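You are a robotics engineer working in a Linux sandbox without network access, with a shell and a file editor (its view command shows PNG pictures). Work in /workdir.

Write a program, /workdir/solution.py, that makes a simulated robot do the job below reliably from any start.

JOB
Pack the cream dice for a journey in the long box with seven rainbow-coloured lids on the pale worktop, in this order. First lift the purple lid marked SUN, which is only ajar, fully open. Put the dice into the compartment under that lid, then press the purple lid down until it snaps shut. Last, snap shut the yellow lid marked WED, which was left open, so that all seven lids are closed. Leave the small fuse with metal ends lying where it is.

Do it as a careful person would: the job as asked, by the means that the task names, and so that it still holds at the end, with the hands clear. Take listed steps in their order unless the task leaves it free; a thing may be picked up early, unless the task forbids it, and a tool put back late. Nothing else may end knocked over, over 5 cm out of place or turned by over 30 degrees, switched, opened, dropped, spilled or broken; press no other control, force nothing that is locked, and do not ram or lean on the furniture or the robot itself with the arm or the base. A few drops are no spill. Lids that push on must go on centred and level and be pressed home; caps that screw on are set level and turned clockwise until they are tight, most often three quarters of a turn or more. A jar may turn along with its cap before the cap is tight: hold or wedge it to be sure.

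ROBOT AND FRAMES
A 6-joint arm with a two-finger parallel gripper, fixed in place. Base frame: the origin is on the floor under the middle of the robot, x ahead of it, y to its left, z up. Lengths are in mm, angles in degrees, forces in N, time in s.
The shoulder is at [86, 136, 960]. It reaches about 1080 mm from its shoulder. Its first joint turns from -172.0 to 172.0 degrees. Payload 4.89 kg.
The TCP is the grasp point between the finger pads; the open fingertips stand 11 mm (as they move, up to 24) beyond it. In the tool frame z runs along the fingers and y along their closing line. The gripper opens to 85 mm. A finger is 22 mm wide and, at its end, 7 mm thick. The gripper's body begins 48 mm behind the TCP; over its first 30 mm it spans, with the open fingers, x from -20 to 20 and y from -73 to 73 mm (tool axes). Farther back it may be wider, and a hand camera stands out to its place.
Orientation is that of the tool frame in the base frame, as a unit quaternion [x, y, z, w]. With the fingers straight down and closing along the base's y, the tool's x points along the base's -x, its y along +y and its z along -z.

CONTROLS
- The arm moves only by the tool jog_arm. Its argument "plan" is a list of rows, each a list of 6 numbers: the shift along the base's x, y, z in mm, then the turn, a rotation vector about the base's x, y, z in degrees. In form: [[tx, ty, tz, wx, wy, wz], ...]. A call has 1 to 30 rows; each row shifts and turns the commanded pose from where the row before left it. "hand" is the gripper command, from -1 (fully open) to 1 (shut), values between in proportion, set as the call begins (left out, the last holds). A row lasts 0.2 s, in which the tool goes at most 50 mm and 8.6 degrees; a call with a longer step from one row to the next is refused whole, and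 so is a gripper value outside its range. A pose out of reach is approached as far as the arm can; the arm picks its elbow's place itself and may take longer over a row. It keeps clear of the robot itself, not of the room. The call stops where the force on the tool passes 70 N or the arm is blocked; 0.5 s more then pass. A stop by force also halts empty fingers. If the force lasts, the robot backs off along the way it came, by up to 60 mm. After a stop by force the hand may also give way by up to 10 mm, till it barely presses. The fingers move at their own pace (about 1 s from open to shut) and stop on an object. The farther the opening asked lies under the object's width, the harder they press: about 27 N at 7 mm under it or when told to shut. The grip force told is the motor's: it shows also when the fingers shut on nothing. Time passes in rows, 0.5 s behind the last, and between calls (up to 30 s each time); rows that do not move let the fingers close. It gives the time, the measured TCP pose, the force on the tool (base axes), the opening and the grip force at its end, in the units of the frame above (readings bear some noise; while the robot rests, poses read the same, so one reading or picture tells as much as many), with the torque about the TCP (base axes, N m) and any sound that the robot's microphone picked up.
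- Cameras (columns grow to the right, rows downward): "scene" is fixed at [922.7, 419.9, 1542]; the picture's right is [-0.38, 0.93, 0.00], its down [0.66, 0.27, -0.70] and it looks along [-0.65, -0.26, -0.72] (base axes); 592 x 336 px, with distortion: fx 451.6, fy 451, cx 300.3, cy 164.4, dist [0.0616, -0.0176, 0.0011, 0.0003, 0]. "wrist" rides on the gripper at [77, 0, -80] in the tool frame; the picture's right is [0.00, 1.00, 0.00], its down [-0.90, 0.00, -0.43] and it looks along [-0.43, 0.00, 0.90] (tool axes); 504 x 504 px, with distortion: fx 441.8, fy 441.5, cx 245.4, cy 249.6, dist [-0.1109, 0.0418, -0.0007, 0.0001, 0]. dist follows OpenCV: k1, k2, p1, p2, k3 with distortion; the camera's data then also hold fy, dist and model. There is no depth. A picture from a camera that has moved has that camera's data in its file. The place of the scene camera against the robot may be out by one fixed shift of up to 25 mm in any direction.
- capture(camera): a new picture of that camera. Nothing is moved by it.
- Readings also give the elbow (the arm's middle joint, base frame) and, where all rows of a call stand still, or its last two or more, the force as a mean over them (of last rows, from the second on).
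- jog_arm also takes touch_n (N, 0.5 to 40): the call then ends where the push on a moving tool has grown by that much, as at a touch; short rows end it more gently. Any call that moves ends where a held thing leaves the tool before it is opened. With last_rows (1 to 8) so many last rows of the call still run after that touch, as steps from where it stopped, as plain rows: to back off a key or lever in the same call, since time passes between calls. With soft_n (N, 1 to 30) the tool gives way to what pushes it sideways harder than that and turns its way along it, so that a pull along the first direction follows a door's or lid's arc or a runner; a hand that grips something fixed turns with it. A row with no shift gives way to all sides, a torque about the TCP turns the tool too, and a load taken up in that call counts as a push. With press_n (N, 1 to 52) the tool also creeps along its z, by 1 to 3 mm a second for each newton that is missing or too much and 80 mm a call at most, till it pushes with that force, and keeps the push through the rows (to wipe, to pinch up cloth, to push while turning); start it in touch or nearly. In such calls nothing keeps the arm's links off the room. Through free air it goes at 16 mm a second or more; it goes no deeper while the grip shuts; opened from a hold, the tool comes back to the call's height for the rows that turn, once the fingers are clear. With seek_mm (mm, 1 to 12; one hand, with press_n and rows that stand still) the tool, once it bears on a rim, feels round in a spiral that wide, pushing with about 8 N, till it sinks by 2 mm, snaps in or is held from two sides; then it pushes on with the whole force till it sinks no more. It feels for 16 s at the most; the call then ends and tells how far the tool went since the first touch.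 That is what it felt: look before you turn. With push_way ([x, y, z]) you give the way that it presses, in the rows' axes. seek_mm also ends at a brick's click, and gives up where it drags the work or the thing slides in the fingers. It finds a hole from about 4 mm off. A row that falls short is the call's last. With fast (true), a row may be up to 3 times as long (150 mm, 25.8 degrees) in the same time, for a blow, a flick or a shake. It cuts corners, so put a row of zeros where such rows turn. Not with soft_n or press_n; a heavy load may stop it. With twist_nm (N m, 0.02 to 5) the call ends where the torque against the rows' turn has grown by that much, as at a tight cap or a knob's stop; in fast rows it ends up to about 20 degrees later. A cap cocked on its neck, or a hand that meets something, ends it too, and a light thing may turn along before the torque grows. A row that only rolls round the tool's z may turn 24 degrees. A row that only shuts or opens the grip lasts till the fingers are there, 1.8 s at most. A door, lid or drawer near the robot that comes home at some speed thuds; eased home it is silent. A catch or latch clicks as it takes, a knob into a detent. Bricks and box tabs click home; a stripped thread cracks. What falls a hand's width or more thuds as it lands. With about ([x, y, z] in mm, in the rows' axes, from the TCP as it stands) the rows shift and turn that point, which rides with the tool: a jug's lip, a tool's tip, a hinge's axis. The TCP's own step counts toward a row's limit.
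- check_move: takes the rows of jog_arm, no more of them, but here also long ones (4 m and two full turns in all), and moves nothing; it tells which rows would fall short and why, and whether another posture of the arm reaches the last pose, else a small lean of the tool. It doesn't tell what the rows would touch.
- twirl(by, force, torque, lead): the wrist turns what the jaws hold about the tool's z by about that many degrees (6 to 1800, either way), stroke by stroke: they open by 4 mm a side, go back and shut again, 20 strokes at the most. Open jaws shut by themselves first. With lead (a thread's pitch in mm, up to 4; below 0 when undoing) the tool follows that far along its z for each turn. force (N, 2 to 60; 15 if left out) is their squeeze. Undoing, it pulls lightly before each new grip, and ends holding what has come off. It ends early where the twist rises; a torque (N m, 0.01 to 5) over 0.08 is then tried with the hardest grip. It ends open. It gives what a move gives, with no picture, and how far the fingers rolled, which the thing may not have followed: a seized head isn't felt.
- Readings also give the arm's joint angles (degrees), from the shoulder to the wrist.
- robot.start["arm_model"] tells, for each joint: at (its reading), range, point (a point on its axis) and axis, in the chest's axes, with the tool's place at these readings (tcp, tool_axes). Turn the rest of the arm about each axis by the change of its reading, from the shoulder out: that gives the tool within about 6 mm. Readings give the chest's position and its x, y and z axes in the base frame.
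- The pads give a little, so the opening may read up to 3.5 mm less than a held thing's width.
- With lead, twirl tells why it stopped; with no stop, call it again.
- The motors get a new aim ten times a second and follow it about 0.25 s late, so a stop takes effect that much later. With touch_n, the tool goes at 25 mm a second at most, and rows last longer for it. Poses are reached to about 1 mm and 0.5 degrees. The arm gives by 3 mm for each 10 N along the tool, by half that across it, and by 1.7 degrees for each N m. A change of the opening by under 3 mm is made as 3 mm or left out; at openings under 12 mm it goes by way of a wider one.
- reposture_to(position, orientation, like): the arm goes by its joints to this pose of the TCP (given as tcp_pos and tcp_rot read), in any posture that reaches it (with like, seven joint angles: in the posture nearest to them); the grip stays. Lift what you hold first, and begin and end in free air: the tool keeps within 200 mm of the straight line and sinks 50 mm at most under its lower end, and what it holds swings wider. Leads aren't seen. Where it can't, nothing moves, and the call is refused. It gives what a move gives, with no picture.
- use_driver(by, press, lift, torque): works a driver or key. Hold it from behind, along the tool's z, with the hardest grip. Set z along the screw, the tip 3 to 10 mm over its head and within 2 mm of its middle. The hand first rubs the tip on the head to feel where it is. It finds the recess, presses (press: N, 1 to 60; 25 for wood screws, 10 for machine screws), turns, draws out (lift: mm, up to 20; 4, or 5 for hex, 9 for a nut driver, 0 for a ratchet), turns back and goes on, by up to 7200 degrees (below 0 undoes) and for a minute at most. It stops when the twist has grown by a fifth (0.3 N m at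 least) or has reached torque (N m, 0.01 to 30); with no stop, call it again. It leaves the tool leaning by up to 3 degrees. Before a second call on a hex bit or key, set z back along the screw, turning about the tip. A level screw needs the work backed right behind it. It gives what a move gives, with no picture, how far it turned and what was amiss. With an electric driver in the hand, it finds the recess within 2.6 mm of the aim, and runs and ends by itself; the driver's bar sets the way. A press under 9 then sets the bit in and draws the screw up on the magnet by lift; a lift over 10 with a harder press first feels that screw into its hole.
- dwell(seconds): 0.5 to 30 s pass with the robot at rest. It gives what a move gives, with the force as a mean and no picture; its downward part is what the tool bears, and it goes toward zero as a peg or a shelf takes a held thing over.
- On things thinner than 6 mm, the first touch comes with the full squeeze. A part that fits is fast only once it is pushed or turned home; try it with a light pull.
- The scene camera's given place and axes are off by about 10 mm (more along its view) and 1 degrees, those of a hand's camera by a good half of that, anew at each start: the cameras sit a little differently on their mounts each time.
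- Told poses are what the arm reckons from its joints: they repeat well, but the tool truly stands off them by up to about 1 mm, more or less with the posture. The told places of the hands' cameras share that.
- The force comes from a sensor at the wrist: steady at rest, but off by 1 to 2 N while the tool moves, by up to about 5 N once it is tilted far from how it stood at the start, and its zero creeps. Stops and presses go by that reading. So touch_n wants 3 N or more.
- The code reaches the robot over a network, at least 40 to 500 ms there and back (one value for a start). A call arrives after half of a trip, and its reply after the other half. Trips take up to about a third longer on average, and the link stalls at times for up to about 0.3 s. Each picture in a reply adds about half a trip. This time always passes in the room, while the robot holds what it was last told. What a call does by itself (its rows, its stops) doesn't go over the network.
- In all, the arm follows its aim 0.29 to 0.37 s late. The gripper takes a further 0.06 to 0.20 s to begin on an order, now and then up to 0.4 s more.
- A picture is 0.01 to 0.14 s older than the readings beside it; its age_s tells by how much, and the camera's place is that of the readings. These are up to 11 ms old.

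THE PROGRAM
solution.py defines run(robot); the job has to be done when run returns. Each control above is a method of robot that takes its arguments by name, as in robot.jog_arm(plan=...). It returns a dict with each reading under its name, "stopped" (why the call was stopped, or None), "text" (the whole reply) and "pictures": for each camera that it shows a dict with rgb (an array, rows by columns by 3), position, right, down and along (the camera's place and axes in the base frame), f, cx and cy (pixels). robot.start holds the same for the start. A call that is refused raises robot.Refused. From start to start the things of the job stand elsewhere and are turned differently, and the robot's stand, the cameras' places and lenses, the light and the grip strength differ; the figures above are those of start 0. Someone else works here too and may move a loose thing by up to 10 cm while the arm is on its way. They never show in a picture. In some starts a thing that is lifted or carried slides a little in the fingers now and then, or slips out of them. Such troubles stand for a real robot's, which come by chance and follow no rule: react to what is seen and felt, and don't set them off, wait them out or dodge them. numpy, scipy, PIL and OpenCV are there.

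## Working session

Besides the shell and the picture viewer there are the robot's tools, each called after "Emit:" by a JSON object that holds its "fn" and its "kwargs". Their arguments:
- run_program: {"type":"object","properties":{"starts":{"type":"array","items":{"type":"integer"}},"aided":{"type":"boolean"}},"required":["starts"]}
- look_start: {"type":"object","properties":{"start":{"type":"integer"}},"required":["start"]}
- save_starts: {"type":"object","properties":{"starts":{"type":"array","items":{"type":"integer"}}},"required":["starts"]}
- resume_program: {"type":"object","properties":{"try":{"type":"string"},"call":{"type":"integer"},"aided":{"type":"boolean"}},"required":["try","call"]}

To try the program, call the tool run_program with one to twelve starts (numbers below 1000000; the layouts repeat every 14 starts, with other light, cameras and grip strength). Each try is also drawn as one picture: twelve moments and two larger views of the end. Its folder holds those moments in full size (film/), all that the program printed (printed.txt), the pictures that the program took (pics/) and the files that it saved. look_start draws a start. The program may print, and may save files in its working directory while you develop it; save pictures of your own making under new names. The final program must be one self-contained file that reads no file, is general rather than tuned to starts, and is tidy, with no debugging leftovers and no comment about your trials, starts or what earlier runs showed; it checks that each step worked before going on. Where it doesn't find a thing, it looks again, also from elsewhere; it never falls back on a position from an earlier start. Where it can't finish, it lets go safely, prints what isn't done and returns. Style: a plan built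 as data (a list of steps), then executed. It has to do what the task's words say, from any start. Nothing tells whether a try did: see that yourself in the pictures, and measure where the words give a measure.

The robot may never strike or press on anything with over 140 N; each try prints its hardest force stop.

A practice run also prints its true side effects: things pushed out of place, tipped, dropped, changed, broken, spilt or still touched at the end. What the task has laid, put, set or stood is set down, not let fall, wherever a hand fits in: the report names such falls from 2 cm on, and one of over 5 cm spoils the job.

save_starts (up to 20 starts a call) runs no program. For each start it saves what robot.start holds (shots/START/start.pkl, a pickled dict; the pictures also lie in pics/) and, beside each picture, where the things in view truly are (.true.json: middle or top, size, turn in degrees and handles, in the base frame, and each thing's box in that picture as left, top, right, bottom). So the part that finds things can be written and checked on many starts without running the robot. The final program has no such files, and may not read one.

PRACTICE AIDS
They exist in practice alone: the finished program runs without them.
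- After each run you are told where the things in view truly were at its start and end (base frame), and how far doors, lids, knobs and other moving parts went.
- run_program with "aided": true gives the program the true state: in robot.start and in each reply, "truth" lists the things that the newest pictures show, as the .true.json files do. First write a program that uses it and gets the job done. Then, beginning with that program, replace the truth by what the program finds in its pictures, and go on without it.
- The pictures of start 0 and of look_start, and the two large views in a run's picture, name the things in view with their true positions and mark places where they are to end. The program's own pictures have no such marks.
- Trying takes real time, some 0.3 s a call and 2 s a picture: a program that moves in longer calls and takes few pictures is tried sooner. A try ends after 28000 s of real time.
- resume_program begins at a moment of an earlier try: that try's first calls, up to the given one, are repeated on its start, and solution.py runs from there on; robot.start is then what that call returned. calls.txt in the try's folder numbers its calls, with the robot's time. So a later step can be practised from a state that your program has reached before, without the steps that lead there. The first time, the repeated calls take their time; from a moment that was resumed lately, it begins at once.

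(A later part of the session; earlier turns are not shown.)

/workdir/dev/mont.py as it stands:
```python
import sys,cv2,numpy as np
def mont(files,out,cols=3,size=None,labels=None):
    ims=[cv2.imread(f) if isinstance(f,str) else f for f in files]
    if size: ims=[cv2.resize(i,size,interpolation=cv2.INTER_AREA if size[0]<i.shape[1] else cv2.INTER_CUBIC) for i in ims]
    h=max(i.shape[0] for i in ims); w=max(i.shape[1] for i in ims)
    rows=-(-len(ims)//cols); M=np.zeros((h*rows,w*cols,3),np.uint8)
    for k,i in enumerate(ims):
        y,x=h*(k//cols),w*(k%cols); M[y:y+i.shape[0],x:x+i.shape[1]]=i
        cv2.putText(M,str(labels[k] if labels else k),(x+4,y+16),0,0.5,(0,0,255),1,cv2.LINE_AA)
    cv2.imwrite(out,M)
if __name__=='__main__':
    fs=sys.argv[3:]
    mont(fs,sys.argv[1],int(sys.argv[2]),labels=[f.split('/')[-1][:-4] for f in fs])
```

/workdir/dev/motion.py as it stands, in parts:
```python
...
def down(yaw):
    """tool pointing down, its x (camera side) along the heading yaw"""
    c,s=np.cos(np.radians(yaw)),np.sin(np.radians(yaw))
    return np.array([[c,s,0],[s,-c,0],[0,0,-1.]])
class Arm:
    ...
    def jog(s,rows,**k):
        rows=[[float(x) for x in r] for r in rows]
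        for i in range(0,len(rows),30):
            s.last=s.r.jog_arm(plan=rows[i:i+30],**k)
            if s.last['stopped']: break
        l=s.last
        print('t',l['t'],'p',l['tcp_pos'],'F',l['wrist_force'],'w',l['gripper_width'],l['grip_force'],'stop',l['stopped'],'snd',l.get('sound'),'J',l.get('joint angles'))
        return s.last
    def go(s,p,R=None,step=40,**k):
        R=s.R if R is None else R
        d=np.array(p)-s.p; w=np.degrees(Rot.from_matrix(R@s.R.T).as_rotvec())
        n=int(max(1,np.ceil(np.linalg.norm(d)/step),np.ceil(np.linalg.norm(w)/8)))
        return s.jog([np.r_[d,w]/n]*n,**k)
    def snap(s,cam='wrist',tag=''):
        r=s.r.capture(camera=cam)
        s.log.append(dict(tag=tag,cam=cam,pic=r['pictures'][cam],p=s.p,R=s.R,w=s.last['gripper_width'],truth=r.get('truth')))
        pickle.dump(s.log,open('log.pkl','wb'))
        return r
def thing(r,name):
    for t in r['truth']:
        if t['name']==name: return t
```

View /workdir/m.png

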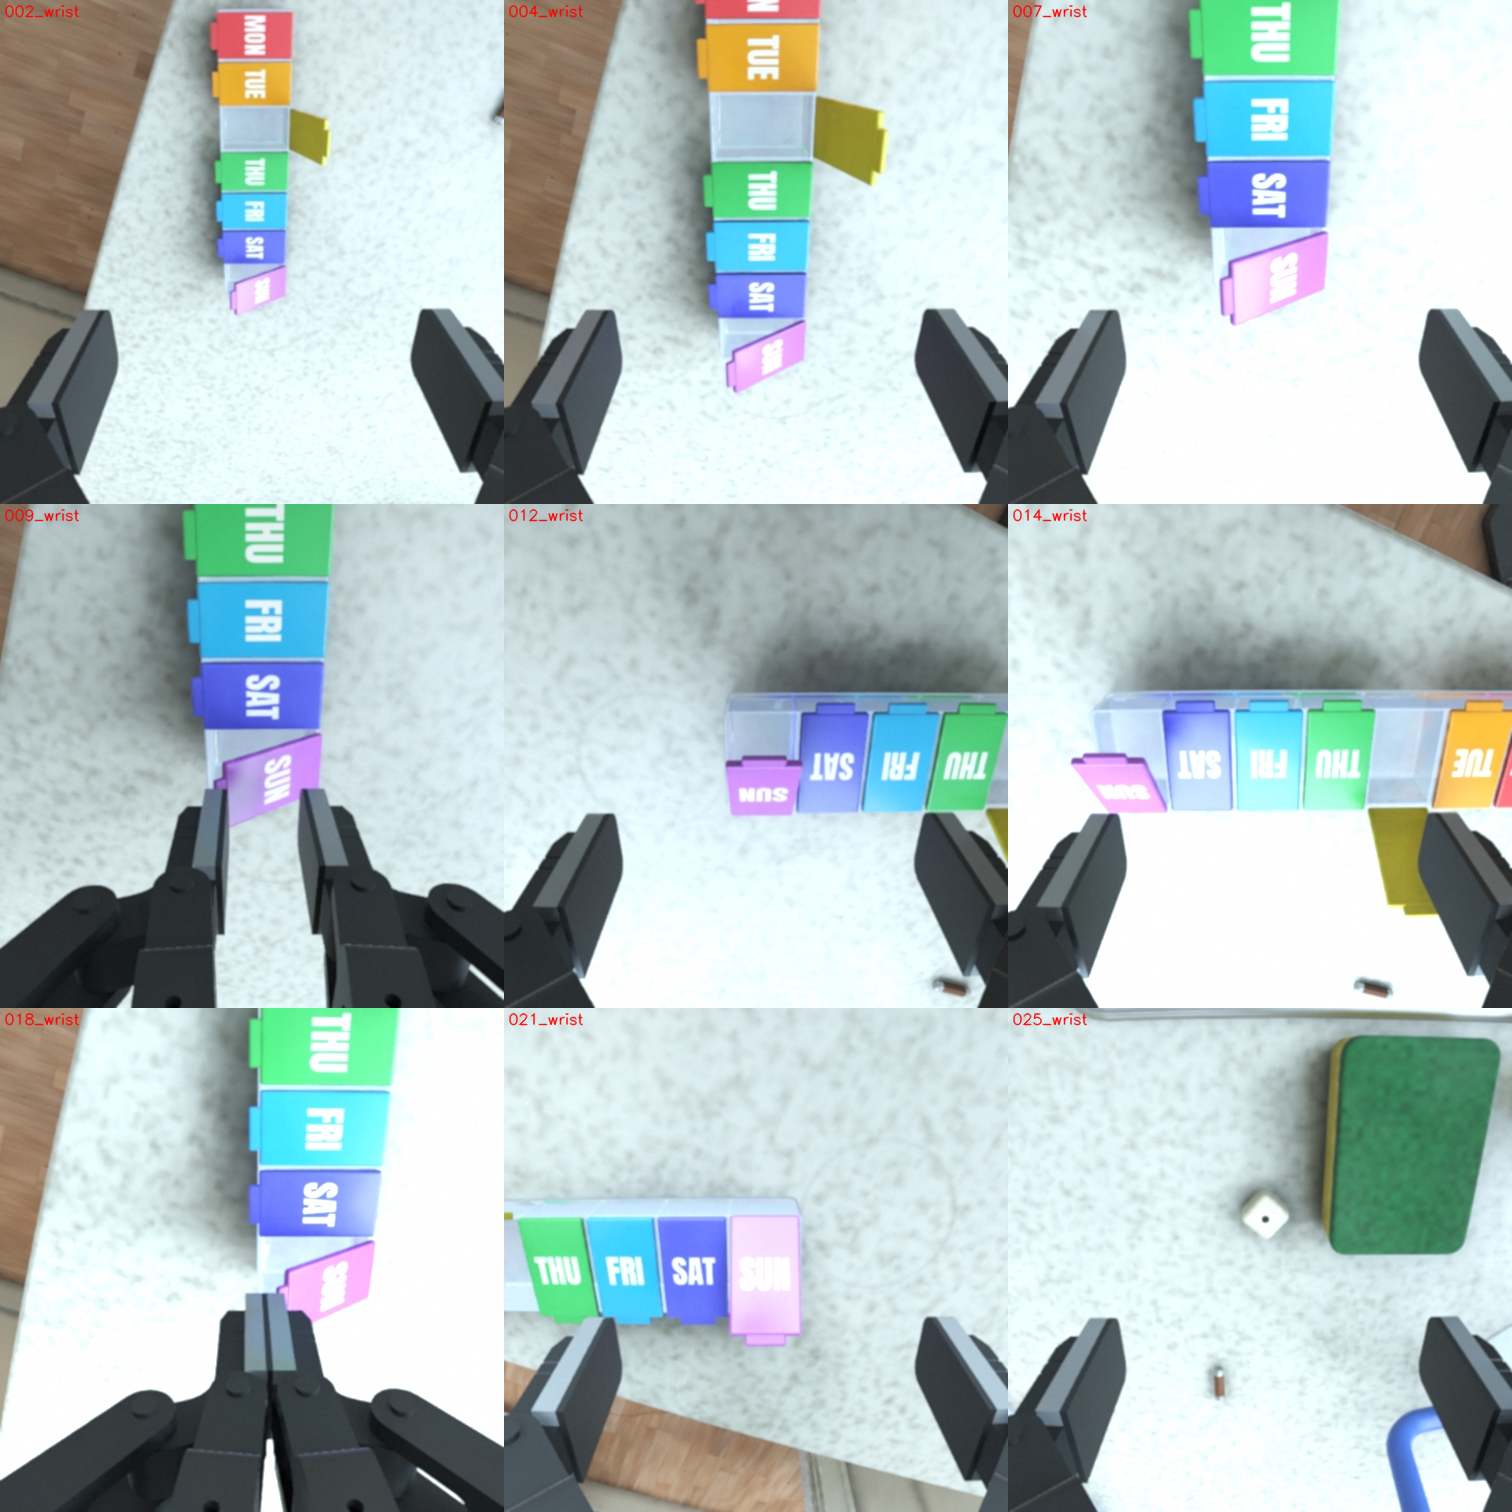

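```bash
cd /workdir; python3 - <<'EOF'
import cv2,sys
sys.path.insert(0,'dev')
from mont import mont
a=cv2.imread('runs/002_start4/pics/027_wrist.png')
b=cv2.imread('runs/002_start4/pics/028_scene.png')
c=cv2.imread('runs/002_start4/pics/012_wrist.png')[170:330,200:360]
d=cv2.imread('runs/002_start4/pics/004_wrist.png')[50:210,190:400]
mont([a,b,cv2.resize(c,None,fx=3.1,fy=3.1,interpolation=cv2.INTER_CUBIC),cv2.resize(d,None,fx=2.8,fy=2.8,interpolation=cv2.INTER_CUBIC)],'m.png',2)
EOF
```

```text
(no output)
```

View /workdir/m.png

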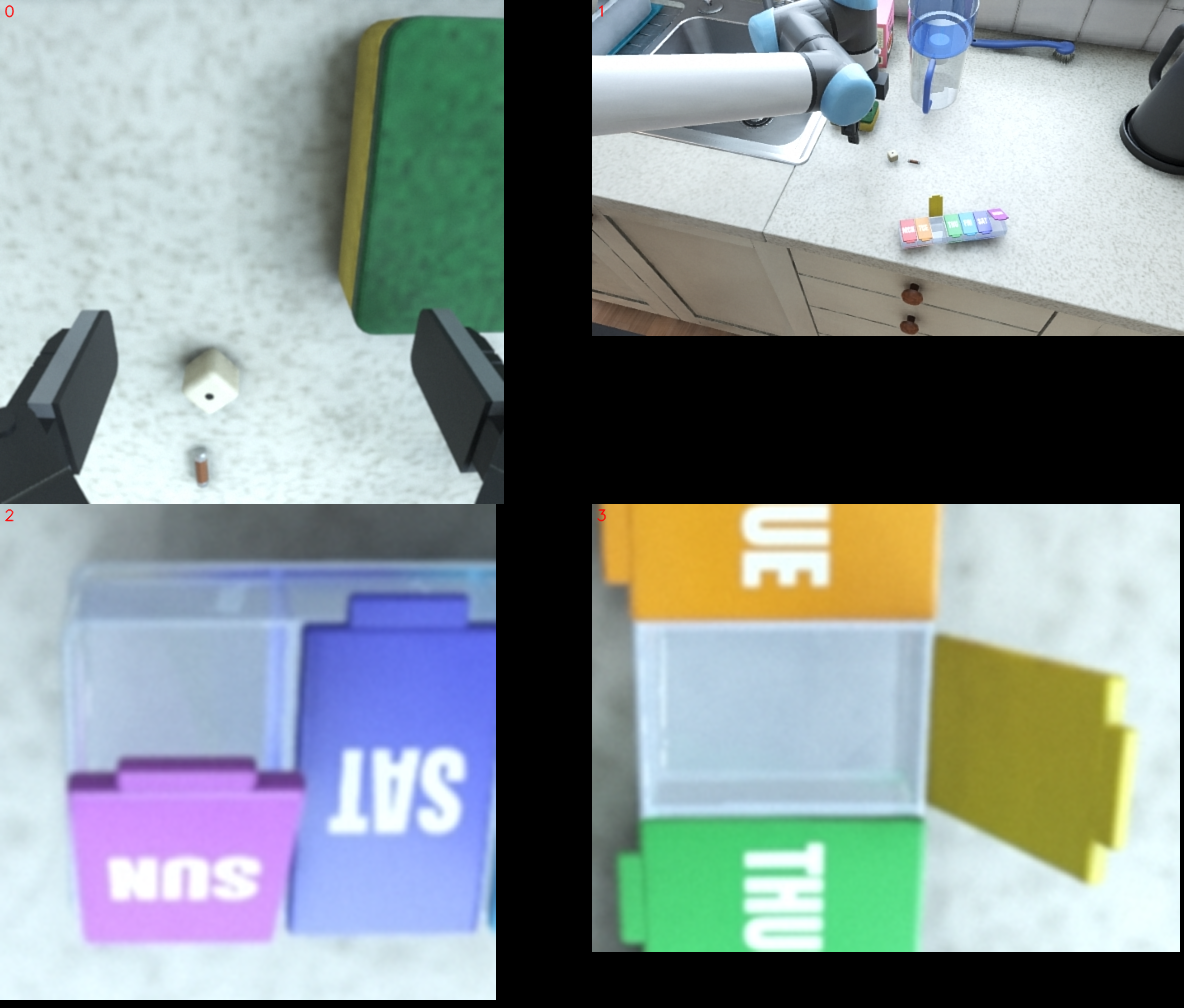

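View /workdir/runs/002_start4/film.png

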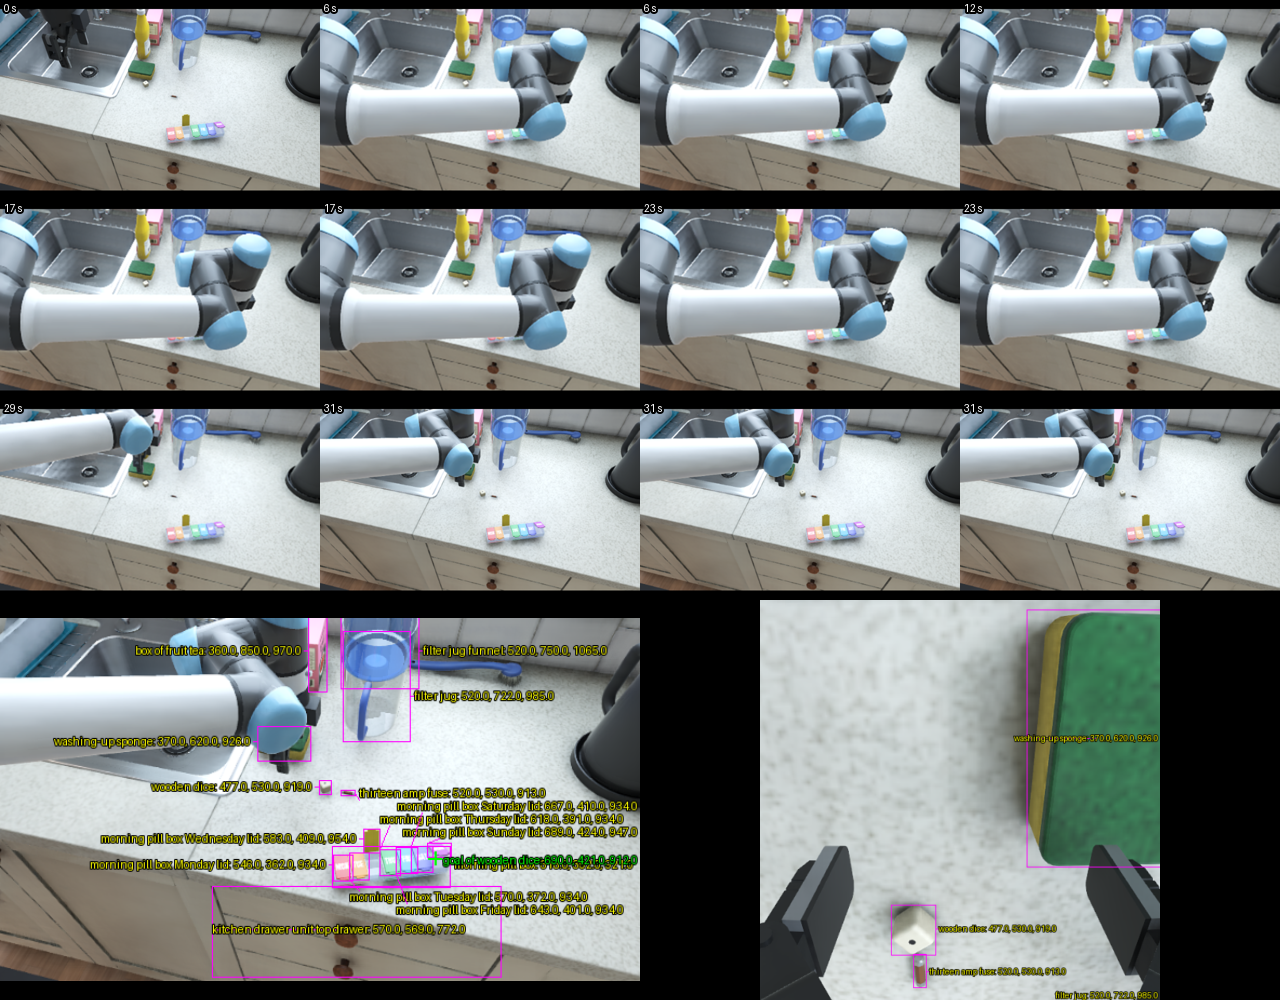

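```bash
cd /workdir; python3 - <<'EOF'
import json,numpy as np
days=['Monday','Tuesday','Wednesday','Thursday','Friday','Saturday','Sunday']
acc={}
for i in range(14):
    T={}
    for c in ('scene','wrist'):
        for t in json.load(open(f'shots/{i}/pics/000_{c}.true.json'))['things']:
            T.setdefault(t['name'],t)
    S=np.array(T['pill box']['top']);
    P=[(k,np.array(T[f'morning pill box {d} lid']['pivot'])) for k,d in enumerate(days) if f'morning pill box {d} lid' in T]
    k=np.array([p[0] for p in P]);Q=np.array([p[1] for p in P])
    sl,ic=np.polyfit(k,Q,1); u=sl/np.linalg.norm(sl); v=np.array([-u[1],u[0],0])
    acc.setdefault('pitch',[]).append([np.linalg.norm(sl)])
    B=np.array([u,v,[0,0,1]])
    for kk,d in enumerate(days):
        t=T.get(f'morning pill box {d} lid')
        if t:
            pv=ic+kk*sl
            tag='closed' if abs(t['now'])<1 else d
            acc.setdefault(tag+' centre',[]).append(B@(np.array(t['centre'])-pv))
            acc.setdefault(tag+' handle',[]).append(B@(np.array(t['handles'][0])-pv))
    acc.setdefault('goal',[]).append(B@(S-(ic+6*sl)))
    if 'morning pill box' in T: acc.setdefault('box',[]).append(B@(np.array(T['morning pill box']['centre'])-(ic+3*sl)))
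for k,v in acc.items(): print(k,np.mean(v,0).round(2),np.std(v,0).round(2),len(v))
EOF
cat dev/motion.py > solution.py; cat >> solution.py <<'EOF'
def run(robot):
    a=Arm(robot)
    Z=np.array([0,0,1.])
    def frame(r):
        c=thing(r,'pill box'); l=thing(r,'morning pill box Sunday lid'); w=thing(r,'morning pill box Wednesday lid')
        u=np.array(l['pivot'])-np.array(w['pivot']); u/=np.linalg.norm(u); v=np.array([-u[1],u[0],0])
        S=(np.array(c['top'])+np.array(l['pivot'])-21.5*v)/2; S[2]=910
        return S,u,v,np.degrees(np.arctan2(u[1],u[0]))
    def tell(tag):
        r=a.snap(tag=tag)
        print('   ',tag,[(t['name'][-13:],t.get('now'),t.get('top',t.get('centre')),t.get('yaw')) for t in r['truth'] if any(k in t['name'] for k in('Sunday','Wednes','dice')) or t['name']=='pill box'])
        return r
    S,u,v,yaw=frame(robot.start)
    R=down(yaw+180)
    TIP=24
    def P(uu,vv,zz): return S+uu*u+vv*v+(zz+TIP)*Z
    def path(pts,**k):
        cur=a.p; rows=[]
        for p in pts: rows.append(np.r_[p-cur,0,0,0]); cur=p
        return a.jog(rows,**k)
    a.go(P(0,-28,120),R,hand=1); tell('above')
    a.go(P(0,-28,70),R); tell('near')
    a.go(P(0,-28,40),R,step=10); tell('beside')
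    def arc(t,r): return 21.5-r*np.cos(np.radians(t)), 23+r*np.sin(np.radians(t))
    pts=[]
    for t in range(35,91,5):
        vv,zz=arc(t,46); pts.append(P(0,vv-7,zz-9))
    path(pts[:4]); tell('50')
    path(pts[4:]); tell('90')
    pts=[]
    for t in range(95,126,5):
        vv,zz=arc(t,37); pts.append(P(0,vv-7,zz))
    path(pts[:-2]); tell('115')
    path(pts[-2:]); tell('125')
    a.go(P(0,20,100),R,step=20); tell('up')
    a.go(P(0,0,100),R,hand=-1); r=tell('up')
    S,u,v,yaw=frame(r)
    d=thing(robot.start,'wooden dice')
    for i in range(3):
        D=np.array(d['centre']); h=d['yaw']+90*round((200-d['yaw'])/90)
        if i==0: a.go(a.p+60*Z); a.go(D+Z*150,down(h),hand=0.0)
        else: a.go(D+Z*(60 if i==1 else 45),down(h),hand=0.0)
        d=thing(tell('dice'),'wooden dice')
    D=np.array(d['centre'])
    a.go(D+Z*(23),step=10); tell('around')
    a.jog([[0]*6],hand=1); tell('grip')
    a.go(D+Z*120,step=20); tell('lift')
    a.go(P(0,0,120),R); tell('over')
    a.go(P(0,0,45),R,step=20); tell('over2')
    a.go(P(0,0,45),R,step=20)
    a.go(P(0,0,8),R,step=3,touch_n=4); tell('in')
    w=a.last['gripper_width']
    a.jog([[0]*6],hand=1-2*(w+4)/85); tell('release')
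    a.go(P(0,0,100),R,step=10); tell('out')
    for uu in (0,-104):
        a.go(P(uu,60,100),R,hand=1); tell('behind')
        a.go(P(uu,60,50),R,step=10)
        pts=[]
        for t in range(125,89,-5):
            vv,zz=arc(t,46); pts.append(P(uu,vv+9,zz-9))
        path(pts); tell('90')
        pts=[]
        for t in range(85,9,-5):
            vv,zz=arc(t,37); pts.append(P(uu,vv+7+2*np.sin(np.radians(t)),zz+2*np.cos(np.radians(t))))
        path(pts); tell('10')
        a.go(P(uu,-12,31),R)
        for i in range(12):
            r=a.jog([[0,0,-1.5,0,0,0],[0]*6,[0]*6]); print([l for l in r['text'].split('\n') if 'ound' in l or 'mean' in l], thing(r,'morning pill box Sunday lid' if uu==0 else 'morning pill box Wednesday lid'))
            if r['wrist_force'][2]>30 or 'click' in r['text']: break
        print(r['text'])
        tell('pressed')
        a.go(P(uu,-12,100),R,step=20); tell('done')
EOF
```

```text
pitch [25.99] [0.06] 14
closed centre [ 1.000e-02 -2.193e+01  1.000e+00] [0.29 0.35 0.  ] 34
closed handle [ -0.07 -43.92   0.  ] [0.32 0.26 0.  ] 34
Wednesday centre [ 0.06  8.1  21.  ] [0.38 0.27 0.  ] 14
Wednesday handle [ 0.09 14.66 42.  ] [0.31 0.37 0.  ] 14
Sunday centre [  0.06 -17.67  14.  ] [0.36 0.39 0.  ] 14
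Sunday handle [ -0.   -36.32  25.  ] [0.35 0.3  0.  ] 14
goal [  0.06 -20.95 -21.  ] [0.36 0.43 0.  ] 14
box [ 1.000e-02 -2.094e+01 -1.200e+01] [0.19 0.18 0.  ] 6
```

Emit:
{"fn": "run_program", "kwargs": {"starts": [6], "aided": true}}

```text
start 6: the program ran to its end; ended at 84 s after 77 calls; force stops 0; side effects: none; picture: runs/003_start6/film.png
truly, at the start (base frame, mm): morning pill box Sunday lid middle [720.0, 368.0, 947.0], turned to 35.0 degrees (shut 0.0, open 125.0); wooden dice middle [421.0, 393.0, 919.0], turned -84.0 degrees; pill box top [720.0, 365.0, 912.0], turned 8.0 degrees; morning pill box Wednesday lid middle [613.0, 379.0, 954.0], turned to 110.0 degrees (shut 0.0, open 125.0); washing-up sponge middle [370.0, 620.0, 926.0]; washing-up liquid middle [345.0, 730.0, 1022.0], turned -90.0 degrees; thirteen amp fuse middle [520.0, 530.0, 913.0], turned -90.0 degrees; morning pill box Monday lid middle [566.0, 342.0, 934.0], turned to -0.0 degrees (shut 0.0, open 125.0); morning pill box Tuesday lid middle [592.0, 346.0, 934.0], turned to -0.0 degrees (shut 0.0, open 125.0); filter jug funnel middle [520.0, 750.0, 1065.0], turned -90.0 degrees
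truly, at the end (base frame, mm): morning pill box Sunday lid middle [721.0, 367.0, 934.0], turned to -0.0 degrees (shut 0.0, open 125.0); wooden dice middle [722.0, 359.0, 945.0], turned -81.0 degrees; pill box top [721.0, 368.0, 912.0], turned 9.0 degrees; morning pill box Wednesday lid middle [619.0, 350.0, 934.0], turned to -0.0 degrees (shut 0.0, open 125.0); morning pill box Tuesday lid middle [593.0, 346.0, 934.0], turned to -0.0 degrees (shut 0.0, open 125.0); morning pill box Thursday lid middle [644.0, 354.0, 934.0], turned to -0.0 degrees (shut 0.0, open 125.0); morning pill box Monday lid middle [567.0, 342.0, 934.0], turned to -0.0 degrees (shut 0.0, open 125.0); morning pill box Friday lid middle [670.0, 358.0, 934.0], turned to -0.0 degrees (shut 0.0, open 125.0); morning pill box middle [644.0, 355.0, 921.0], turned 9.0 degrees; morning pill box Saturday lid middle [696.0, 363.0, 934.0], turned to -0.0 degrees (shut 0.0, open 125.0); thirteen amp fuse middle [520.0, 530.0, 913.0], turned -90.0 degrees; kitchen drawer unit top drawer middle [570.0, 569.0, 772.0], slid to 0.0 (shut 0.0, open 500.0); filter jug middle [520.0, 722.0, 985.0], turned -90.0 degrees; filter jug funnel middle [520.0, 750.0, 1065.0], turned -90.0 degrees
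truly, parts that move: morning pill box Sunday lid turns from 0 (shut) to 125 (open) degrees: 35 at the start, -0 to 35 on the way, -0 at the end; morning pill box Wednesday lid turns from 0 (shut) to 125 (open) degrees: 110 at the start, -0 to 110 on the way, -0 at the end; morning pill box Monday lid turns from 0 (shut) to 125 (open) degrees: -0 at the start, -0 to -0 on the way, -0 at the end; morning pill box Tuesday lid turns from 0 (shut) to 125 (open) degrees: -0 at the start, -0 to -0 on the way, -0 at the end; morning pill box Saturday lid turns from 0 (shut) to 125 (open) degrees: -0 at the start, -0 to -0 on the way, -0 at the end; morning pill box Friday lid turns from 0 (shut) to 125 (open) degrees: -0 at the start, -0 to -0 on the way, -0 at the end; morning pill box Thursday lid turns from 0 (shut) to 125 (open) degrees: -0 at the start, -0 to -0 on the way, -0 at the end; kitchen drawer unit top drawer slides from 0 (shut) to 500 (open) mm: 0 at the start, 0 to 0 on the way, 0 at the end

['mean force: [-2.79, -1.06, 17.02]'] {'name': 'morning pill box Wednesday lid', 'centre': [619.0, 350.0, 934.0], 'handles': [[622.0, 328.0, 933.0]], 'moves': 'turns', 'axis': [-0.99, -0.16, 0.0], 'pivot': [615.0, 372.0, 933.0], 'now': -0.0, 'shut_open': [0.0, 125.0]}
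t 79.0 p [620.1, 339.4, 958.8] F [-3.0, -1.0, 19.4] w 0.0 22.9 stop None snd None J [19.4, 24.6, 0.0, 87.3, 112.0, 89.8, 11.2]
['mean force: [-3.17, -1.24, 19.35]'] {'name': 'morning pill box Wednesday lid', 'centre': [619.0, 350.0, 934.0], 'handles': [[622.0, 328.0, 933.0]], 'moves': 'turns', 'axis': [-0.99, -0.16, 0.0], 'pivot': [615.0, 372.0, 933.0], 'now': -0.0, 'shut_open': [0.0, 125.0]}
t 80.4 p [620.1, 339.4, 958.8] F [-3.8, -1.7, 23.5] w 0.0 23.2 stop None snd None J [19.4, 24.6, 0.0, 87.3, 112.1, 89.8, 11.2]
['mean force: [-3.91, -1.48, 23.22]'] {'name': 'morning pill box Wednesday lid', 'centre': [619.0, 350.0, 934.0], 'handles': [[622.0, 328.0, 933.0]], 'moves': 'turns', 'axis': [-0.99, -0.16, 0.0], 'pivot': [615.0, 372.0, 933.0], 'now': -0.0, 'shut_open': [0.0, 125.0]}
t 81.7 p [620.2, 339.4, 958.8] F [-4.3, -1.6, 25.7] w 0.0 22.7 stop None snd None J [19.4, 24.6, 0.0, 87.3, 112.1, 89.8, 11.2]
['mean force: [-4.32, -1.59, 25.57]'] {'name': 'morning pill box Wednesday lid', 'centre': [619.0, 350.0, 934.0], 'handles': [[622.0, 328.0, 933.0]], 'moves': 'turns', 'axis': [-0.99, -0.16, 0.0], 'pivot': [615.0, 372.0, 933.0], 'now': -0.0, 'shut_open': [0.0, 125.0]}
t: 81.7
tcp_pos: [620.2, 339.4, 958.8]
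tcp_rot: [-0.071, 0.997, 0.002, 0.002]
wrist_force: [-4.3, -1.6, 25.7]
mean force: [-4.32, -1.59, 25.57]
wrist_torque: [-0.04, 0.17, -0.03]
gripper_width: 0.0
grip_force: 22.7
joint angles: [19.4, 24.6, 0.0, 87.3, 112.1, 89.8, 11.2]
elbow: [224.8, 65.1, 1346.2]
joints allow a turn about the tool's z of: [160.0, -180.0]
chest position: [-0.6, -0.2, 959.9]
chest axes: [[1.0, 0.0, 0.0006], [0.0, 1.0, 0.0003], [-0.0006, -0.0003, 1.0]]
    pressed [('ox Sunday lid', -0.0, [721.0, 367.0, 934.0], None), ('wooden dice', None, [722.0, 359.0, 945.0], -81.0), ('pill box', None, [721.0, 368.0, 912.0], 9.0), ('Wednesday lid', -0.0, [619.0, 350.0, 934.0], None)]
t 83.5 p [618.4, 341.1, 1021.6] F [0.2, -0.6, -0.5] w 0.0 26.7 stop None snd None J [19.7, 22.2, 0.0, 80.9, 102.7, 90.4, 11.5]
    done [('ox Sunday lid', -0.0, [721.0, 367.0, 934.0], None), ('wooden dice', None, [722.0, 359.0, 945.0], -81.0), ('pill box', None, [721.0, 368.0, 912.0], 9.0), ('Wednesday lid', -0.0, [619.0, 350.0, 934.0], None)]
```

```bash
cd /workdir; grep -v "^\['mean" runs/003_start6/printed.txt | cut -c1-260 | sed 's/ J \[.*//' | head -75; ls runs/003_start6/pics | grep png | tr '\n' ' '
```

```text
t 3.3 p [724.8, 338.1, 1053.2] F [0.0, 0.0, -0.4] w 0.0 25.3 stop None snd None
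    above [('ox Sunday lid', 35.0, [720.0, 368.0, 947.0], None), ('wooden dice', None, [421.0, 393.0, 919.0], -84.0), ('pill box', None, [720.0, 365.0, 912.0], 8.0), ('Wednesday lid', 110.0, [613.0, 379.0, 954.0], None)]
t 4.7 p [722.9, 336.3, 1004.2] F [-0.5, 0.3, -0.2] w 0.0 24.8 stop None snd None
    near [('ox Sunday lid', 35.0, [720.0, 368.0, 947.0], None), ('wooden dice', None, [421.0, 393.0, 919.0], -84.0), ('pill box', None, [720.0, 365.0, 912.0], 8.0), ('Wednesday lid', 110.0, [613.0, 379.0, 954.0], None)]
t 6.4 p [725.4, 337.4, 973.7] F [-0.2, 0.3, -0.4] w 0.0 24.8 stop None snd None
    beside [('ox Sunday lid', 30.0, [720.0, 368.0, 945.0], None), ('wooden dice', None, [421.0, 393.0, 919.0], -84.0), ('pill box', None, [720.0, 366.0, 912.0], 8.0), ('Wednesday lid', 110.0, [613.0, 380.0, 954.0], None)]
t 8.2 p [722.1, 350.2, 983.5] F [0.0, 0.0, -0.5] w 0.0 24.9 stop None snd None
    50 [('ox Sunday lid', 29.4, [719.0, 372.0, 945.0], None), ('wooden dice', None, [421.0, 393.0, 919.0], -84.0), ('pill box', None, [720.0, 370.0, 912.0], 10.0), ('Wednesday lid', 110.0, [612.0, 381.0, 954.0], None)]
t 10.7 p [717.1, 380.0, 993.7] F [0.0, -0.1, 0.0] w 0.0 25.0 stop None snd None
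    90 [('ox Sunday lid', 29.4, [719.0, 372.0, 945.0], None), ('wooden dice', None, [421.0, 393.0, 919.0], -84.0), ('pill box', None, [720.0, 370.0, 912.0], 10.0), ('Wednesday lid', 110.0, [612.0, 381.0, 954.0], None)]
t 12.7 p [715.8, 394.3, 991.2] F [-0.3, 0.0, -0.6] w 0.0 24.9 stop None snd None
    115 [('ox Sunday lid', 29.4, [719.0, 372.0, 945.0], None), ('wooden dice', None, [421.0, 393.0, 919.0], -84.0), ('pill box', None, [720.0, 370.0, 912.0], 10.0), ('Wednesday lid', 110.0, [612.0, 381.0, 954.0], None)]
t 14.1 p [715.1, 399.6, 987.1] F [0.5, 0.1, -0.4] w 0.0 24.9 stop None snd None
    125 [('ox Sunday lid', 29.4, [719.0, 372.0, 945.0], None), ('wooden dice', None, [421.0, 393.0, 919.0], -84.0), ('pill box', None, [720.0, 370.0, 912.0], 10.0), ('Wednesday lid', 110.0, [612.0, 381.0, 954.0], None)]
t 15.6 p [716.8, 384.7, 1033.8] F [0.4, -0.5, -0.5] w 0.0 24.7 stop None snd None
    up [('ox Sunday lid', 29.4, [719.0, 372.0, 945.0], None), ('wooden dice', None, [421.0, 393.0, 919.0], -84.0), ('pill box', None, [720.0, 370.0, 912.0], 10.0), ('Wednesday lid', 110.0, [612.0, 381.0, 954.0], None)]
t 17.4 p [720.4, 364.7, 1034.4] F [-0.4, 0.2, -0.6] w 85.2 0.0 stop None snd None
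    up [('ox Sunday lid', 29.4, [719.0, 372.0, 945.0], None), ('wooden dice', None, [421.0, 393.0, 919.0], -84.0), ('pill box', None, [720.0, 370.0, 912.0], 10.0), ('Wednesday lid', 110.0, [612.0, 381.0, 954.0], None)]
t 18.7 p [720.4, 364.9, 1094.0] F [0.2, 0.1, -0.8] w 85.2 0.1 stop None snd None
t 21.1 p [421.2, 392.9, 1068.7] F [0.0, 0.3, -0.2] w 42.8 0.1 stop None snd None
    dice [('ox Sunday lid', 29.4, [719.0, 372.0, 945.0], None), ('wooden dice', None, [421.0, 393.0, 919.0], -84.0), ('pill box', None, [720.0, 370.0, 912.0], 10.0), ('Wednesday lid', 110.0, [612.0, 381.0, 954.0], None)]
t 22.6 p [421.0, 393.0, 979.4] F [0.2, -0.1, 0.2] w 42.8 0.0 stop None snd None
    dice [('ox Sunday lid', 29.4, [719.0, 372.0, 945.0], None), ('wooden dice', None, [421.0, 393.0, 919.0], -84.0), ('pill box', None, [720.0, 370.0, 912.0], 10.0), ('Wednesday lid', 110.0, [612.0, 381.0, 954.0], None)]
t 23.8 p [421.0, 392.8, 963.7] F [0.1, -0.2, -0.1] w 42.8 0.0 stop None snd None
    dice [('ox Sunday lid', 29.4, [719.0, 372.0, 945.0], None), ('wooden dice', None, [421.0, 393.0, 919.0], -84.0), ('pill box', None, [720.0, 370.0, 912.0], 10.0), ('Wednesday lid', 110.0, [612.0, 381.0, 954.0], None)]
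t 25.3 p [421.4, 392.8, 942.9] F [0.0, -0.2, 0.0] w 42.8 0.1 stop None snd None
    around [('ox Sunday lid', 29.4, [719.0, 372.0, 945.0], None), ('wooden dice', None, [421.0, 393.0, 919.0], -84.0), ('pill box', None, [720.0, 370.0, 912.0], 10.0), ('Wednesday lid', 110.0, [612.0, 381.0, 954.0], None)]
t 27.1 p [421.3, 392.8, 943.1] F [-0.2, -0.2, 0.0] w 18.0 32.7 stop None snd None
    grip [('ox Sunday lid', 29.4, [719.0, 372.0, 945.0], None), ('wooden dice', None, [421.0, 393.0, 919.0], -84.0), ('pill box', None, [720.0, 370.0, 912.0], 10.0), ('Wednesday lid', 110.0, [612.0, 381.0, 954.0], None)]
t 29.1 p [420.8, 393.6, 1038.5] F [-0.2, 0.2, -0.8] w 18.0 32.5 stop None snd None
    lift [('ox Sunday lid', 29.4, [719.0, 372.0, 945.0], None), ('wooden dice', None, [420.0, 394.0, 1015.0], -84.0), ('pill box', None, [720.0, 370.0, 912.0], 10.0), ('Wednesday lid', 110.0, [612.0, 381.0, 954.0], None)]
t 31.8 p [720.3, 368.6, 1053.2] F [0.1, 0.0, -0.4] w 18.0 32.6 stop None snd None
    over [('ox Sunday lid', 29.4, [719.0, 372.0, 945.0], None), ('wooden dice', None, [720.0, 369.0, 1030.0], -81.0), ('pill box', None, [720.0, 370.0, 912.0], 10.0), ('Wednesday lid', 110.0, [612.0, 381.0, 954.0], None)]
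t 33.6 p [719.4, 371.0, 979.6] F [-0.4, 0.1, -0.4] w 18.0 32.7 stop None snd None
    over2 [('ox Sunday lid', 15.9, [720.0, 370.0, 940.0], None), ('wooden dice', None, [719.0, 371.0, 955.0], -81.0), ('pill box', None, [720.0, 370.0, 912.0], 10.0), ('Wednesday lid', 110.0, [612.0, 381.0, 954.0], None)]
t 34.7 p [719.5, 369.7, 979.6] F [-0.5, 0.1, -0.7] w 18.0 32.8 stop None snd None
t 36.5 p [719.3, 369.6, 968.5] F [0.2, -0.2, 0.9] w 18.0 32.8 stop stopped in row 6: the force on the tool changed by as much as was asked; the commanded pose now lies on the row's line, as far along as the tool got snd None
    in [('ox Sunday lid', -0.0, [720.0, 369.0, 934.0], None), ('wooden dice', None, [719.0, 370.0, 945.0], -81.0), ('pill box', None, [720.0, 370.0, 912.0], 10.0), ('Wednesday lid', 110.0, [612.0, 381.0, 954.0], None)]
t 37.9 p [719.3, 369.7, 968.6] F [-0.2, -0.1, 0.3] w 22.0 0.1 stop None snd None
    release [('ox Sunday lid', -0.0, [720.0, 369.0, 934.0], None), ('wooden dice', None, [719.0, 370.0, 945.0], -81.0), ('pill box', None, [720.0, 370.0, 912.0], 10.0), ('Wednesday lid', 110.0, [612.0, 381.0, 954.0], None)]
t 40.2 p [720.1, 369.5, 1033.9] F [-0.3, -0.2, -0.8] w 22.0 0.1 stop None snd None
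    out [('ox Sunday lid', -0.0, [720.0, 369.0, 934.0], None), ('wooden dice', None, [719.0, 370.0, 945.0], -81.0), ('pill box', None, [720.0, 370.0, 912.0], 10.0), ('Wednesday lid', 110.0, [612.0, 381.0, 954.0], None)]
t 41.6 p [709.3, 429.6, 1033.6] F [0.1, 0.2, 0.3] w 0.0 26.9 stop None snd None
    behind [('ox Sunday lid', -0.0, [720.0, 369.0, 934.0], None), ('wooden dice', None, [719.0, 370.0, 945.0], -81.0), ('pill box', None, [720.0, 370.0, 912.0], 10.0), ('Wednesday lid', 110.0, [612.0, 381.0, 954.0], None)]
t 43.6 p [709.5, 428.4, 984.0] F [-0.3, -0.2, 0.0] w 0.0 26.8 stop None snd None
t 45.9 p [715.1, 400.1, 994.5] F [0.1, 0.1, -0.3] w 0.0 26.7 stop None snd None
    90 [('ox Sunday lid', -0.0, [720.0, 369.0, 934.0], None), ('wooden dice', None, [719.0, 370.0, 945.0], -81.0), ('pill box', None, [720.0, 370.0, 912.0], 10.0), ('Wednesday lid', 110.0, [612.0, 381.0, 954.0], None)]
t 50.1 p [720.7, 364.3, 976.8] F [-3.6, 5.7, 22.0] w 0.0 23.6 stop None snd None
    10 [('ox Sunday lid', -0.0, [720.0, 369.0, 934.0], None), ('wooden dice', None, [720.0, 368.0, 944.0], -81.0), ('pill box', None, [720.0, 370.0, 911.0], 10.0), ('Wednesday lid', 110.0, [613.0, 381.0, 954.0], None)]
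t 51.2 p [721.9, 360.9, 976.5] F [-2.8, 11.4, 41.0] w 0.0 23.4 stop None snd None
t 52.6 p [722.4, 360.0, 976.6] F [-4.9, 7.4, 45.8] w 0.0 22.5 stop None snd None
t: 52.6
tcp_pos: [722.4, 360.0, 976.6]
tcp_rot: [-0.071, 0.997, 0.003, 0.004]
wrist_force: [-4.9, 7.4, 45.8]
mean force: [-5.23, 8.63, 44.6]
wrist_torque: [0.12, 0.27, -0.16]
gripper_width: 0.0
grip_force: 22.5
joint angles: [18.2, 37.3, 0.0, 64.7, 102.5, 89.8, 10.1]
elbow: [302.1, 87.0, 1298.0]
joints allow a turn about the tool's z of: [160.0, -180.0]
chest position: [-1.2, -0.4, 959.9]
chest axes: [[1.0, 0.0, 0.0012], [0.0, 1.0, 0.0003], [-0.0012, -0.0003, 1.0]]
    pressed [('ox Sunday lid', -0.0, [721.0, 367.0, 934.0], None), ('wooden dice', None, [722.0, 363.0, 944.0], -81.0), ('pill box', None, [721.0, 368.0, 911.0], 9.0), ('Wednesday lid', 110.0, [614.0, 380.0, 954.0], None)]
t 54.2 p [721.9, 354.2, 1009.5] F [0.2, -0.4, -0.3] w 0.0 27.1 stop None snd None
    done [('ox Sunday lid', -0.0, [721.0, 367.0, 934.0], None), ('wooden dice', None, [721.0, 359.0, 945.0], -81.0), ('pill box', None, [721.0, 368.0, 912.0], 9.0), ('Wednesday lid', 110.0, [614.0, 380.0, 954.0], None)]
t 55.9 p [607.3, 410.9, 1033.6] F [0.3, -0.3, 0.2] w 0.0 26.8 stop None snd None
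    behind [('ox Sunday lid', -0.0, [721.0, 367.0, 934.0], None), ('wooden dice', None, [721.0, 359.0, 945.0], -81.0), ('pill box', None, [721.0, 368.0, 912.0], 9.0), ('Wednesday lid', 110.0, [614.0, 380.0, 954.0], None)]
t 57.9 p [606.8, 411.2, 984.0] F [-0.2, -0.5, 0.0] w 0.0 26.1 stop None snd None
t 60.2 p [612.6, 381.6, 994.5] F [-0.1, -0.1, -0.4] w 0.0 26.7 stop None snd None
    90 [('ox Sunday lid', -0.0, [721.0, 367.0, 934.0], None), ('wooden dice', None, [721.0, 359.0, 945.0], -81.0), ('pill box', None, [721.0, 368.0, 912.0], 9.0), ('Wednesday lid', 86.3, [615.0, 371.0, 955.0], None)]
t 64.4 p [618.1, 344.4, 965.5] F [0.1, -0.1, -0.3] w 0.0 26.3 stop None snd None
    10 [('ox Sunday lid', -0.0, [721.0, 367.0, 934.0], None), ('wooden dice', None, [721.0, 359.0, 945.0], -81.0), ('pill box', None, [721.0, 368.0, 912.0], 9.0), ('Wednesday lid', 10.6, [618.0, 350.0, 938.0], None)]
t 65.6 p [619.6, 340.3, 964.3] F [0.1, 0.1, -0.3] w 0.0 26.1 stop None snd None
000_scene.png 000_wrist.png 002_wrist.png 004_wrist.png 007_wrist.png 009_wrist.png 011_wrist.png 014_wrist.png 016_wrist.png 018_wrist.png 020_wrist.png 024_wrist.png 026_wrist.png 029_wrist.png 031_wrist.png 033_wrist.png 036_wrist.png 038_wrist.png 040_wrist.png 044_wrist.png 046_wrist.png 049_wrist.png 051_wrist.png 055_wrist.png 057_wrist.png 061_wrist.png 063_wrist.png 065_wrist.png 069_wrist.png 072_wrist.png 089_wrist.png 091_wrist.png 
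```

```bash
cd /workdir; P=runs/003_start6/pics; python3 dev/mont.py m.png 3 $P/004_wrist.png $P/007_wrist.png $P/009_wrist.png $P/029_wrist.png $P/036_wrist.png $P/040_wrist.png; grep -n -A3 "^t 6[5-9]\|^t 7[0-5]" runs/003_start6/printed.txt | cut -c1-150 | head -40; grep -c -i "click" runs/003_start6/printed.txt
```

```text
76:t 65.6 p [619.6, 340.3, 964.3] F [0.1, 0.1, -0.3] w 0.0 26.1 stop None snd None J [19.4, 24.4, 0.0, 86.7, 111.0, 89.8, 11.3]
77:t 67.0 p [619.8, 339.4, 963.6] F [-0.3, 0.2, -0.6] w 0.0 26.8 stop None snd None J [19.4, 24.4, 0.0, 86.8, 111.2, 89.8, 11.2]
78-['mean force: [-0.3, 0.04, -0.39]'] {'name': 'morning pill box Wednesday lid', 'centre': [618.0, 350.0, 936.0], 'handles': [[622.0, 328.0, 938.0]],
79:t 68.3 p [620.0, 339.5, 961.0] F [0.2, 0.1, 0.1] w 0.0 27.2 stop None snd None J [19.4, 24.5, 0.0, 87.0, 111.4, 89.8, 11.2]
80-['mean force: [-0.16, 0.18, -0.11]'] {'name': 'morning pill box Wednesday lid', 'centre': [618.0, 350.0, 934.0], 'handles': [[622.0, 328.0, 933.0]]
81:t 69.6 p [620.0, 339.5, 960.2] F [0.1, 0.2, 0.0] w 0.0 26.4 stop None snd None J [19.4, 24.5, 0.0, 87.1, 111.6, 89.8, 11.2]
82-['mean force: [0.03, 0.18, -0.13]'] {'name': 'morning pill box Wednesday lid', 'centre': [618.0, 350.0, 934.0], 'handles': [[622.0, 328.0, 933.0]],
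83:t 71.0 p [620.0, 339.4, 959.2] F [-0.2, 0.2, 2.8] w 0.0 23.0 stop None snd None J [19.4, 24.6, 0.0, 87.2, 111.7, 89.8, 11.2]
84-['mean force: [-0.19, -0.09, 2.26]'] {'name': 'morning pill box Wednesday lid', 'centre': [618.0, 350.0, 934.0], 'handles': [[622.0, 328.0, 933.0]]
85:t 72.3 p [620.0, 339.4, 959.1] F [-0.4, -0.3, 4.7] w 0.0 22.7 stop None snd None J [19.4, 24.6, 0.0, 87.2, 111.8, 89.8, 11.2]
86-['mean force: [-0.47, -0.24, 4.86]'] {'name': 'morning pill box Wednesday lid', 'centre': [618.0, 350.0, 934.0], 'handles': [[622.0, 328.0, 933.0]]
87:t 73.7 p [620.0, 339.4, 959.1] F [-0.7, -0.3, 6.8] w 0.0 23.1 stop None snd None J [19.4, 24.6, 0.0, 87.2, 111.8, 89.8, 11.2]
88-['mean force: [-0.86, -0.35, 6.9]'] {'name': 'morning pill box Wednesday lid', 'centre': [618.0, 350.0, 934.0], 'handles': [[622.0, 328.0, 933.0]],
89:t 75.0 p [620.0, 339.4, 959.0] F [-1.4, -0.6, 11.0] w 0.0 23.3 stop None snd None J [19.4, 24.6, 0.0, 87.2, 111.9, 89.8, 11.2]
90-['mean force: [-1.61, -0.63, 10.84]'] {'name': 'morning pill box Wednesday lid', 'centre': [618.0, 350.0, 934.0], 'handles': [[622.0, 328.0, 933.0]
91-t 76.3 p [620.0, 339.4, 958.9] F [-1.8, -0.8, 13.1] w 0.0 23.1 stop None snd None J [19.4, 24.6, 0.0, 87.3, 111.9, 89.8, 11.2]
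92-['mean force: [-2.01, -0.83, 13.17]'] {'name': 'morning pill box Wednesday lid', 'centre': [618.0, 350.0, 934.0], 'handles': [[622.0, 328.0, 933.0]
0
```

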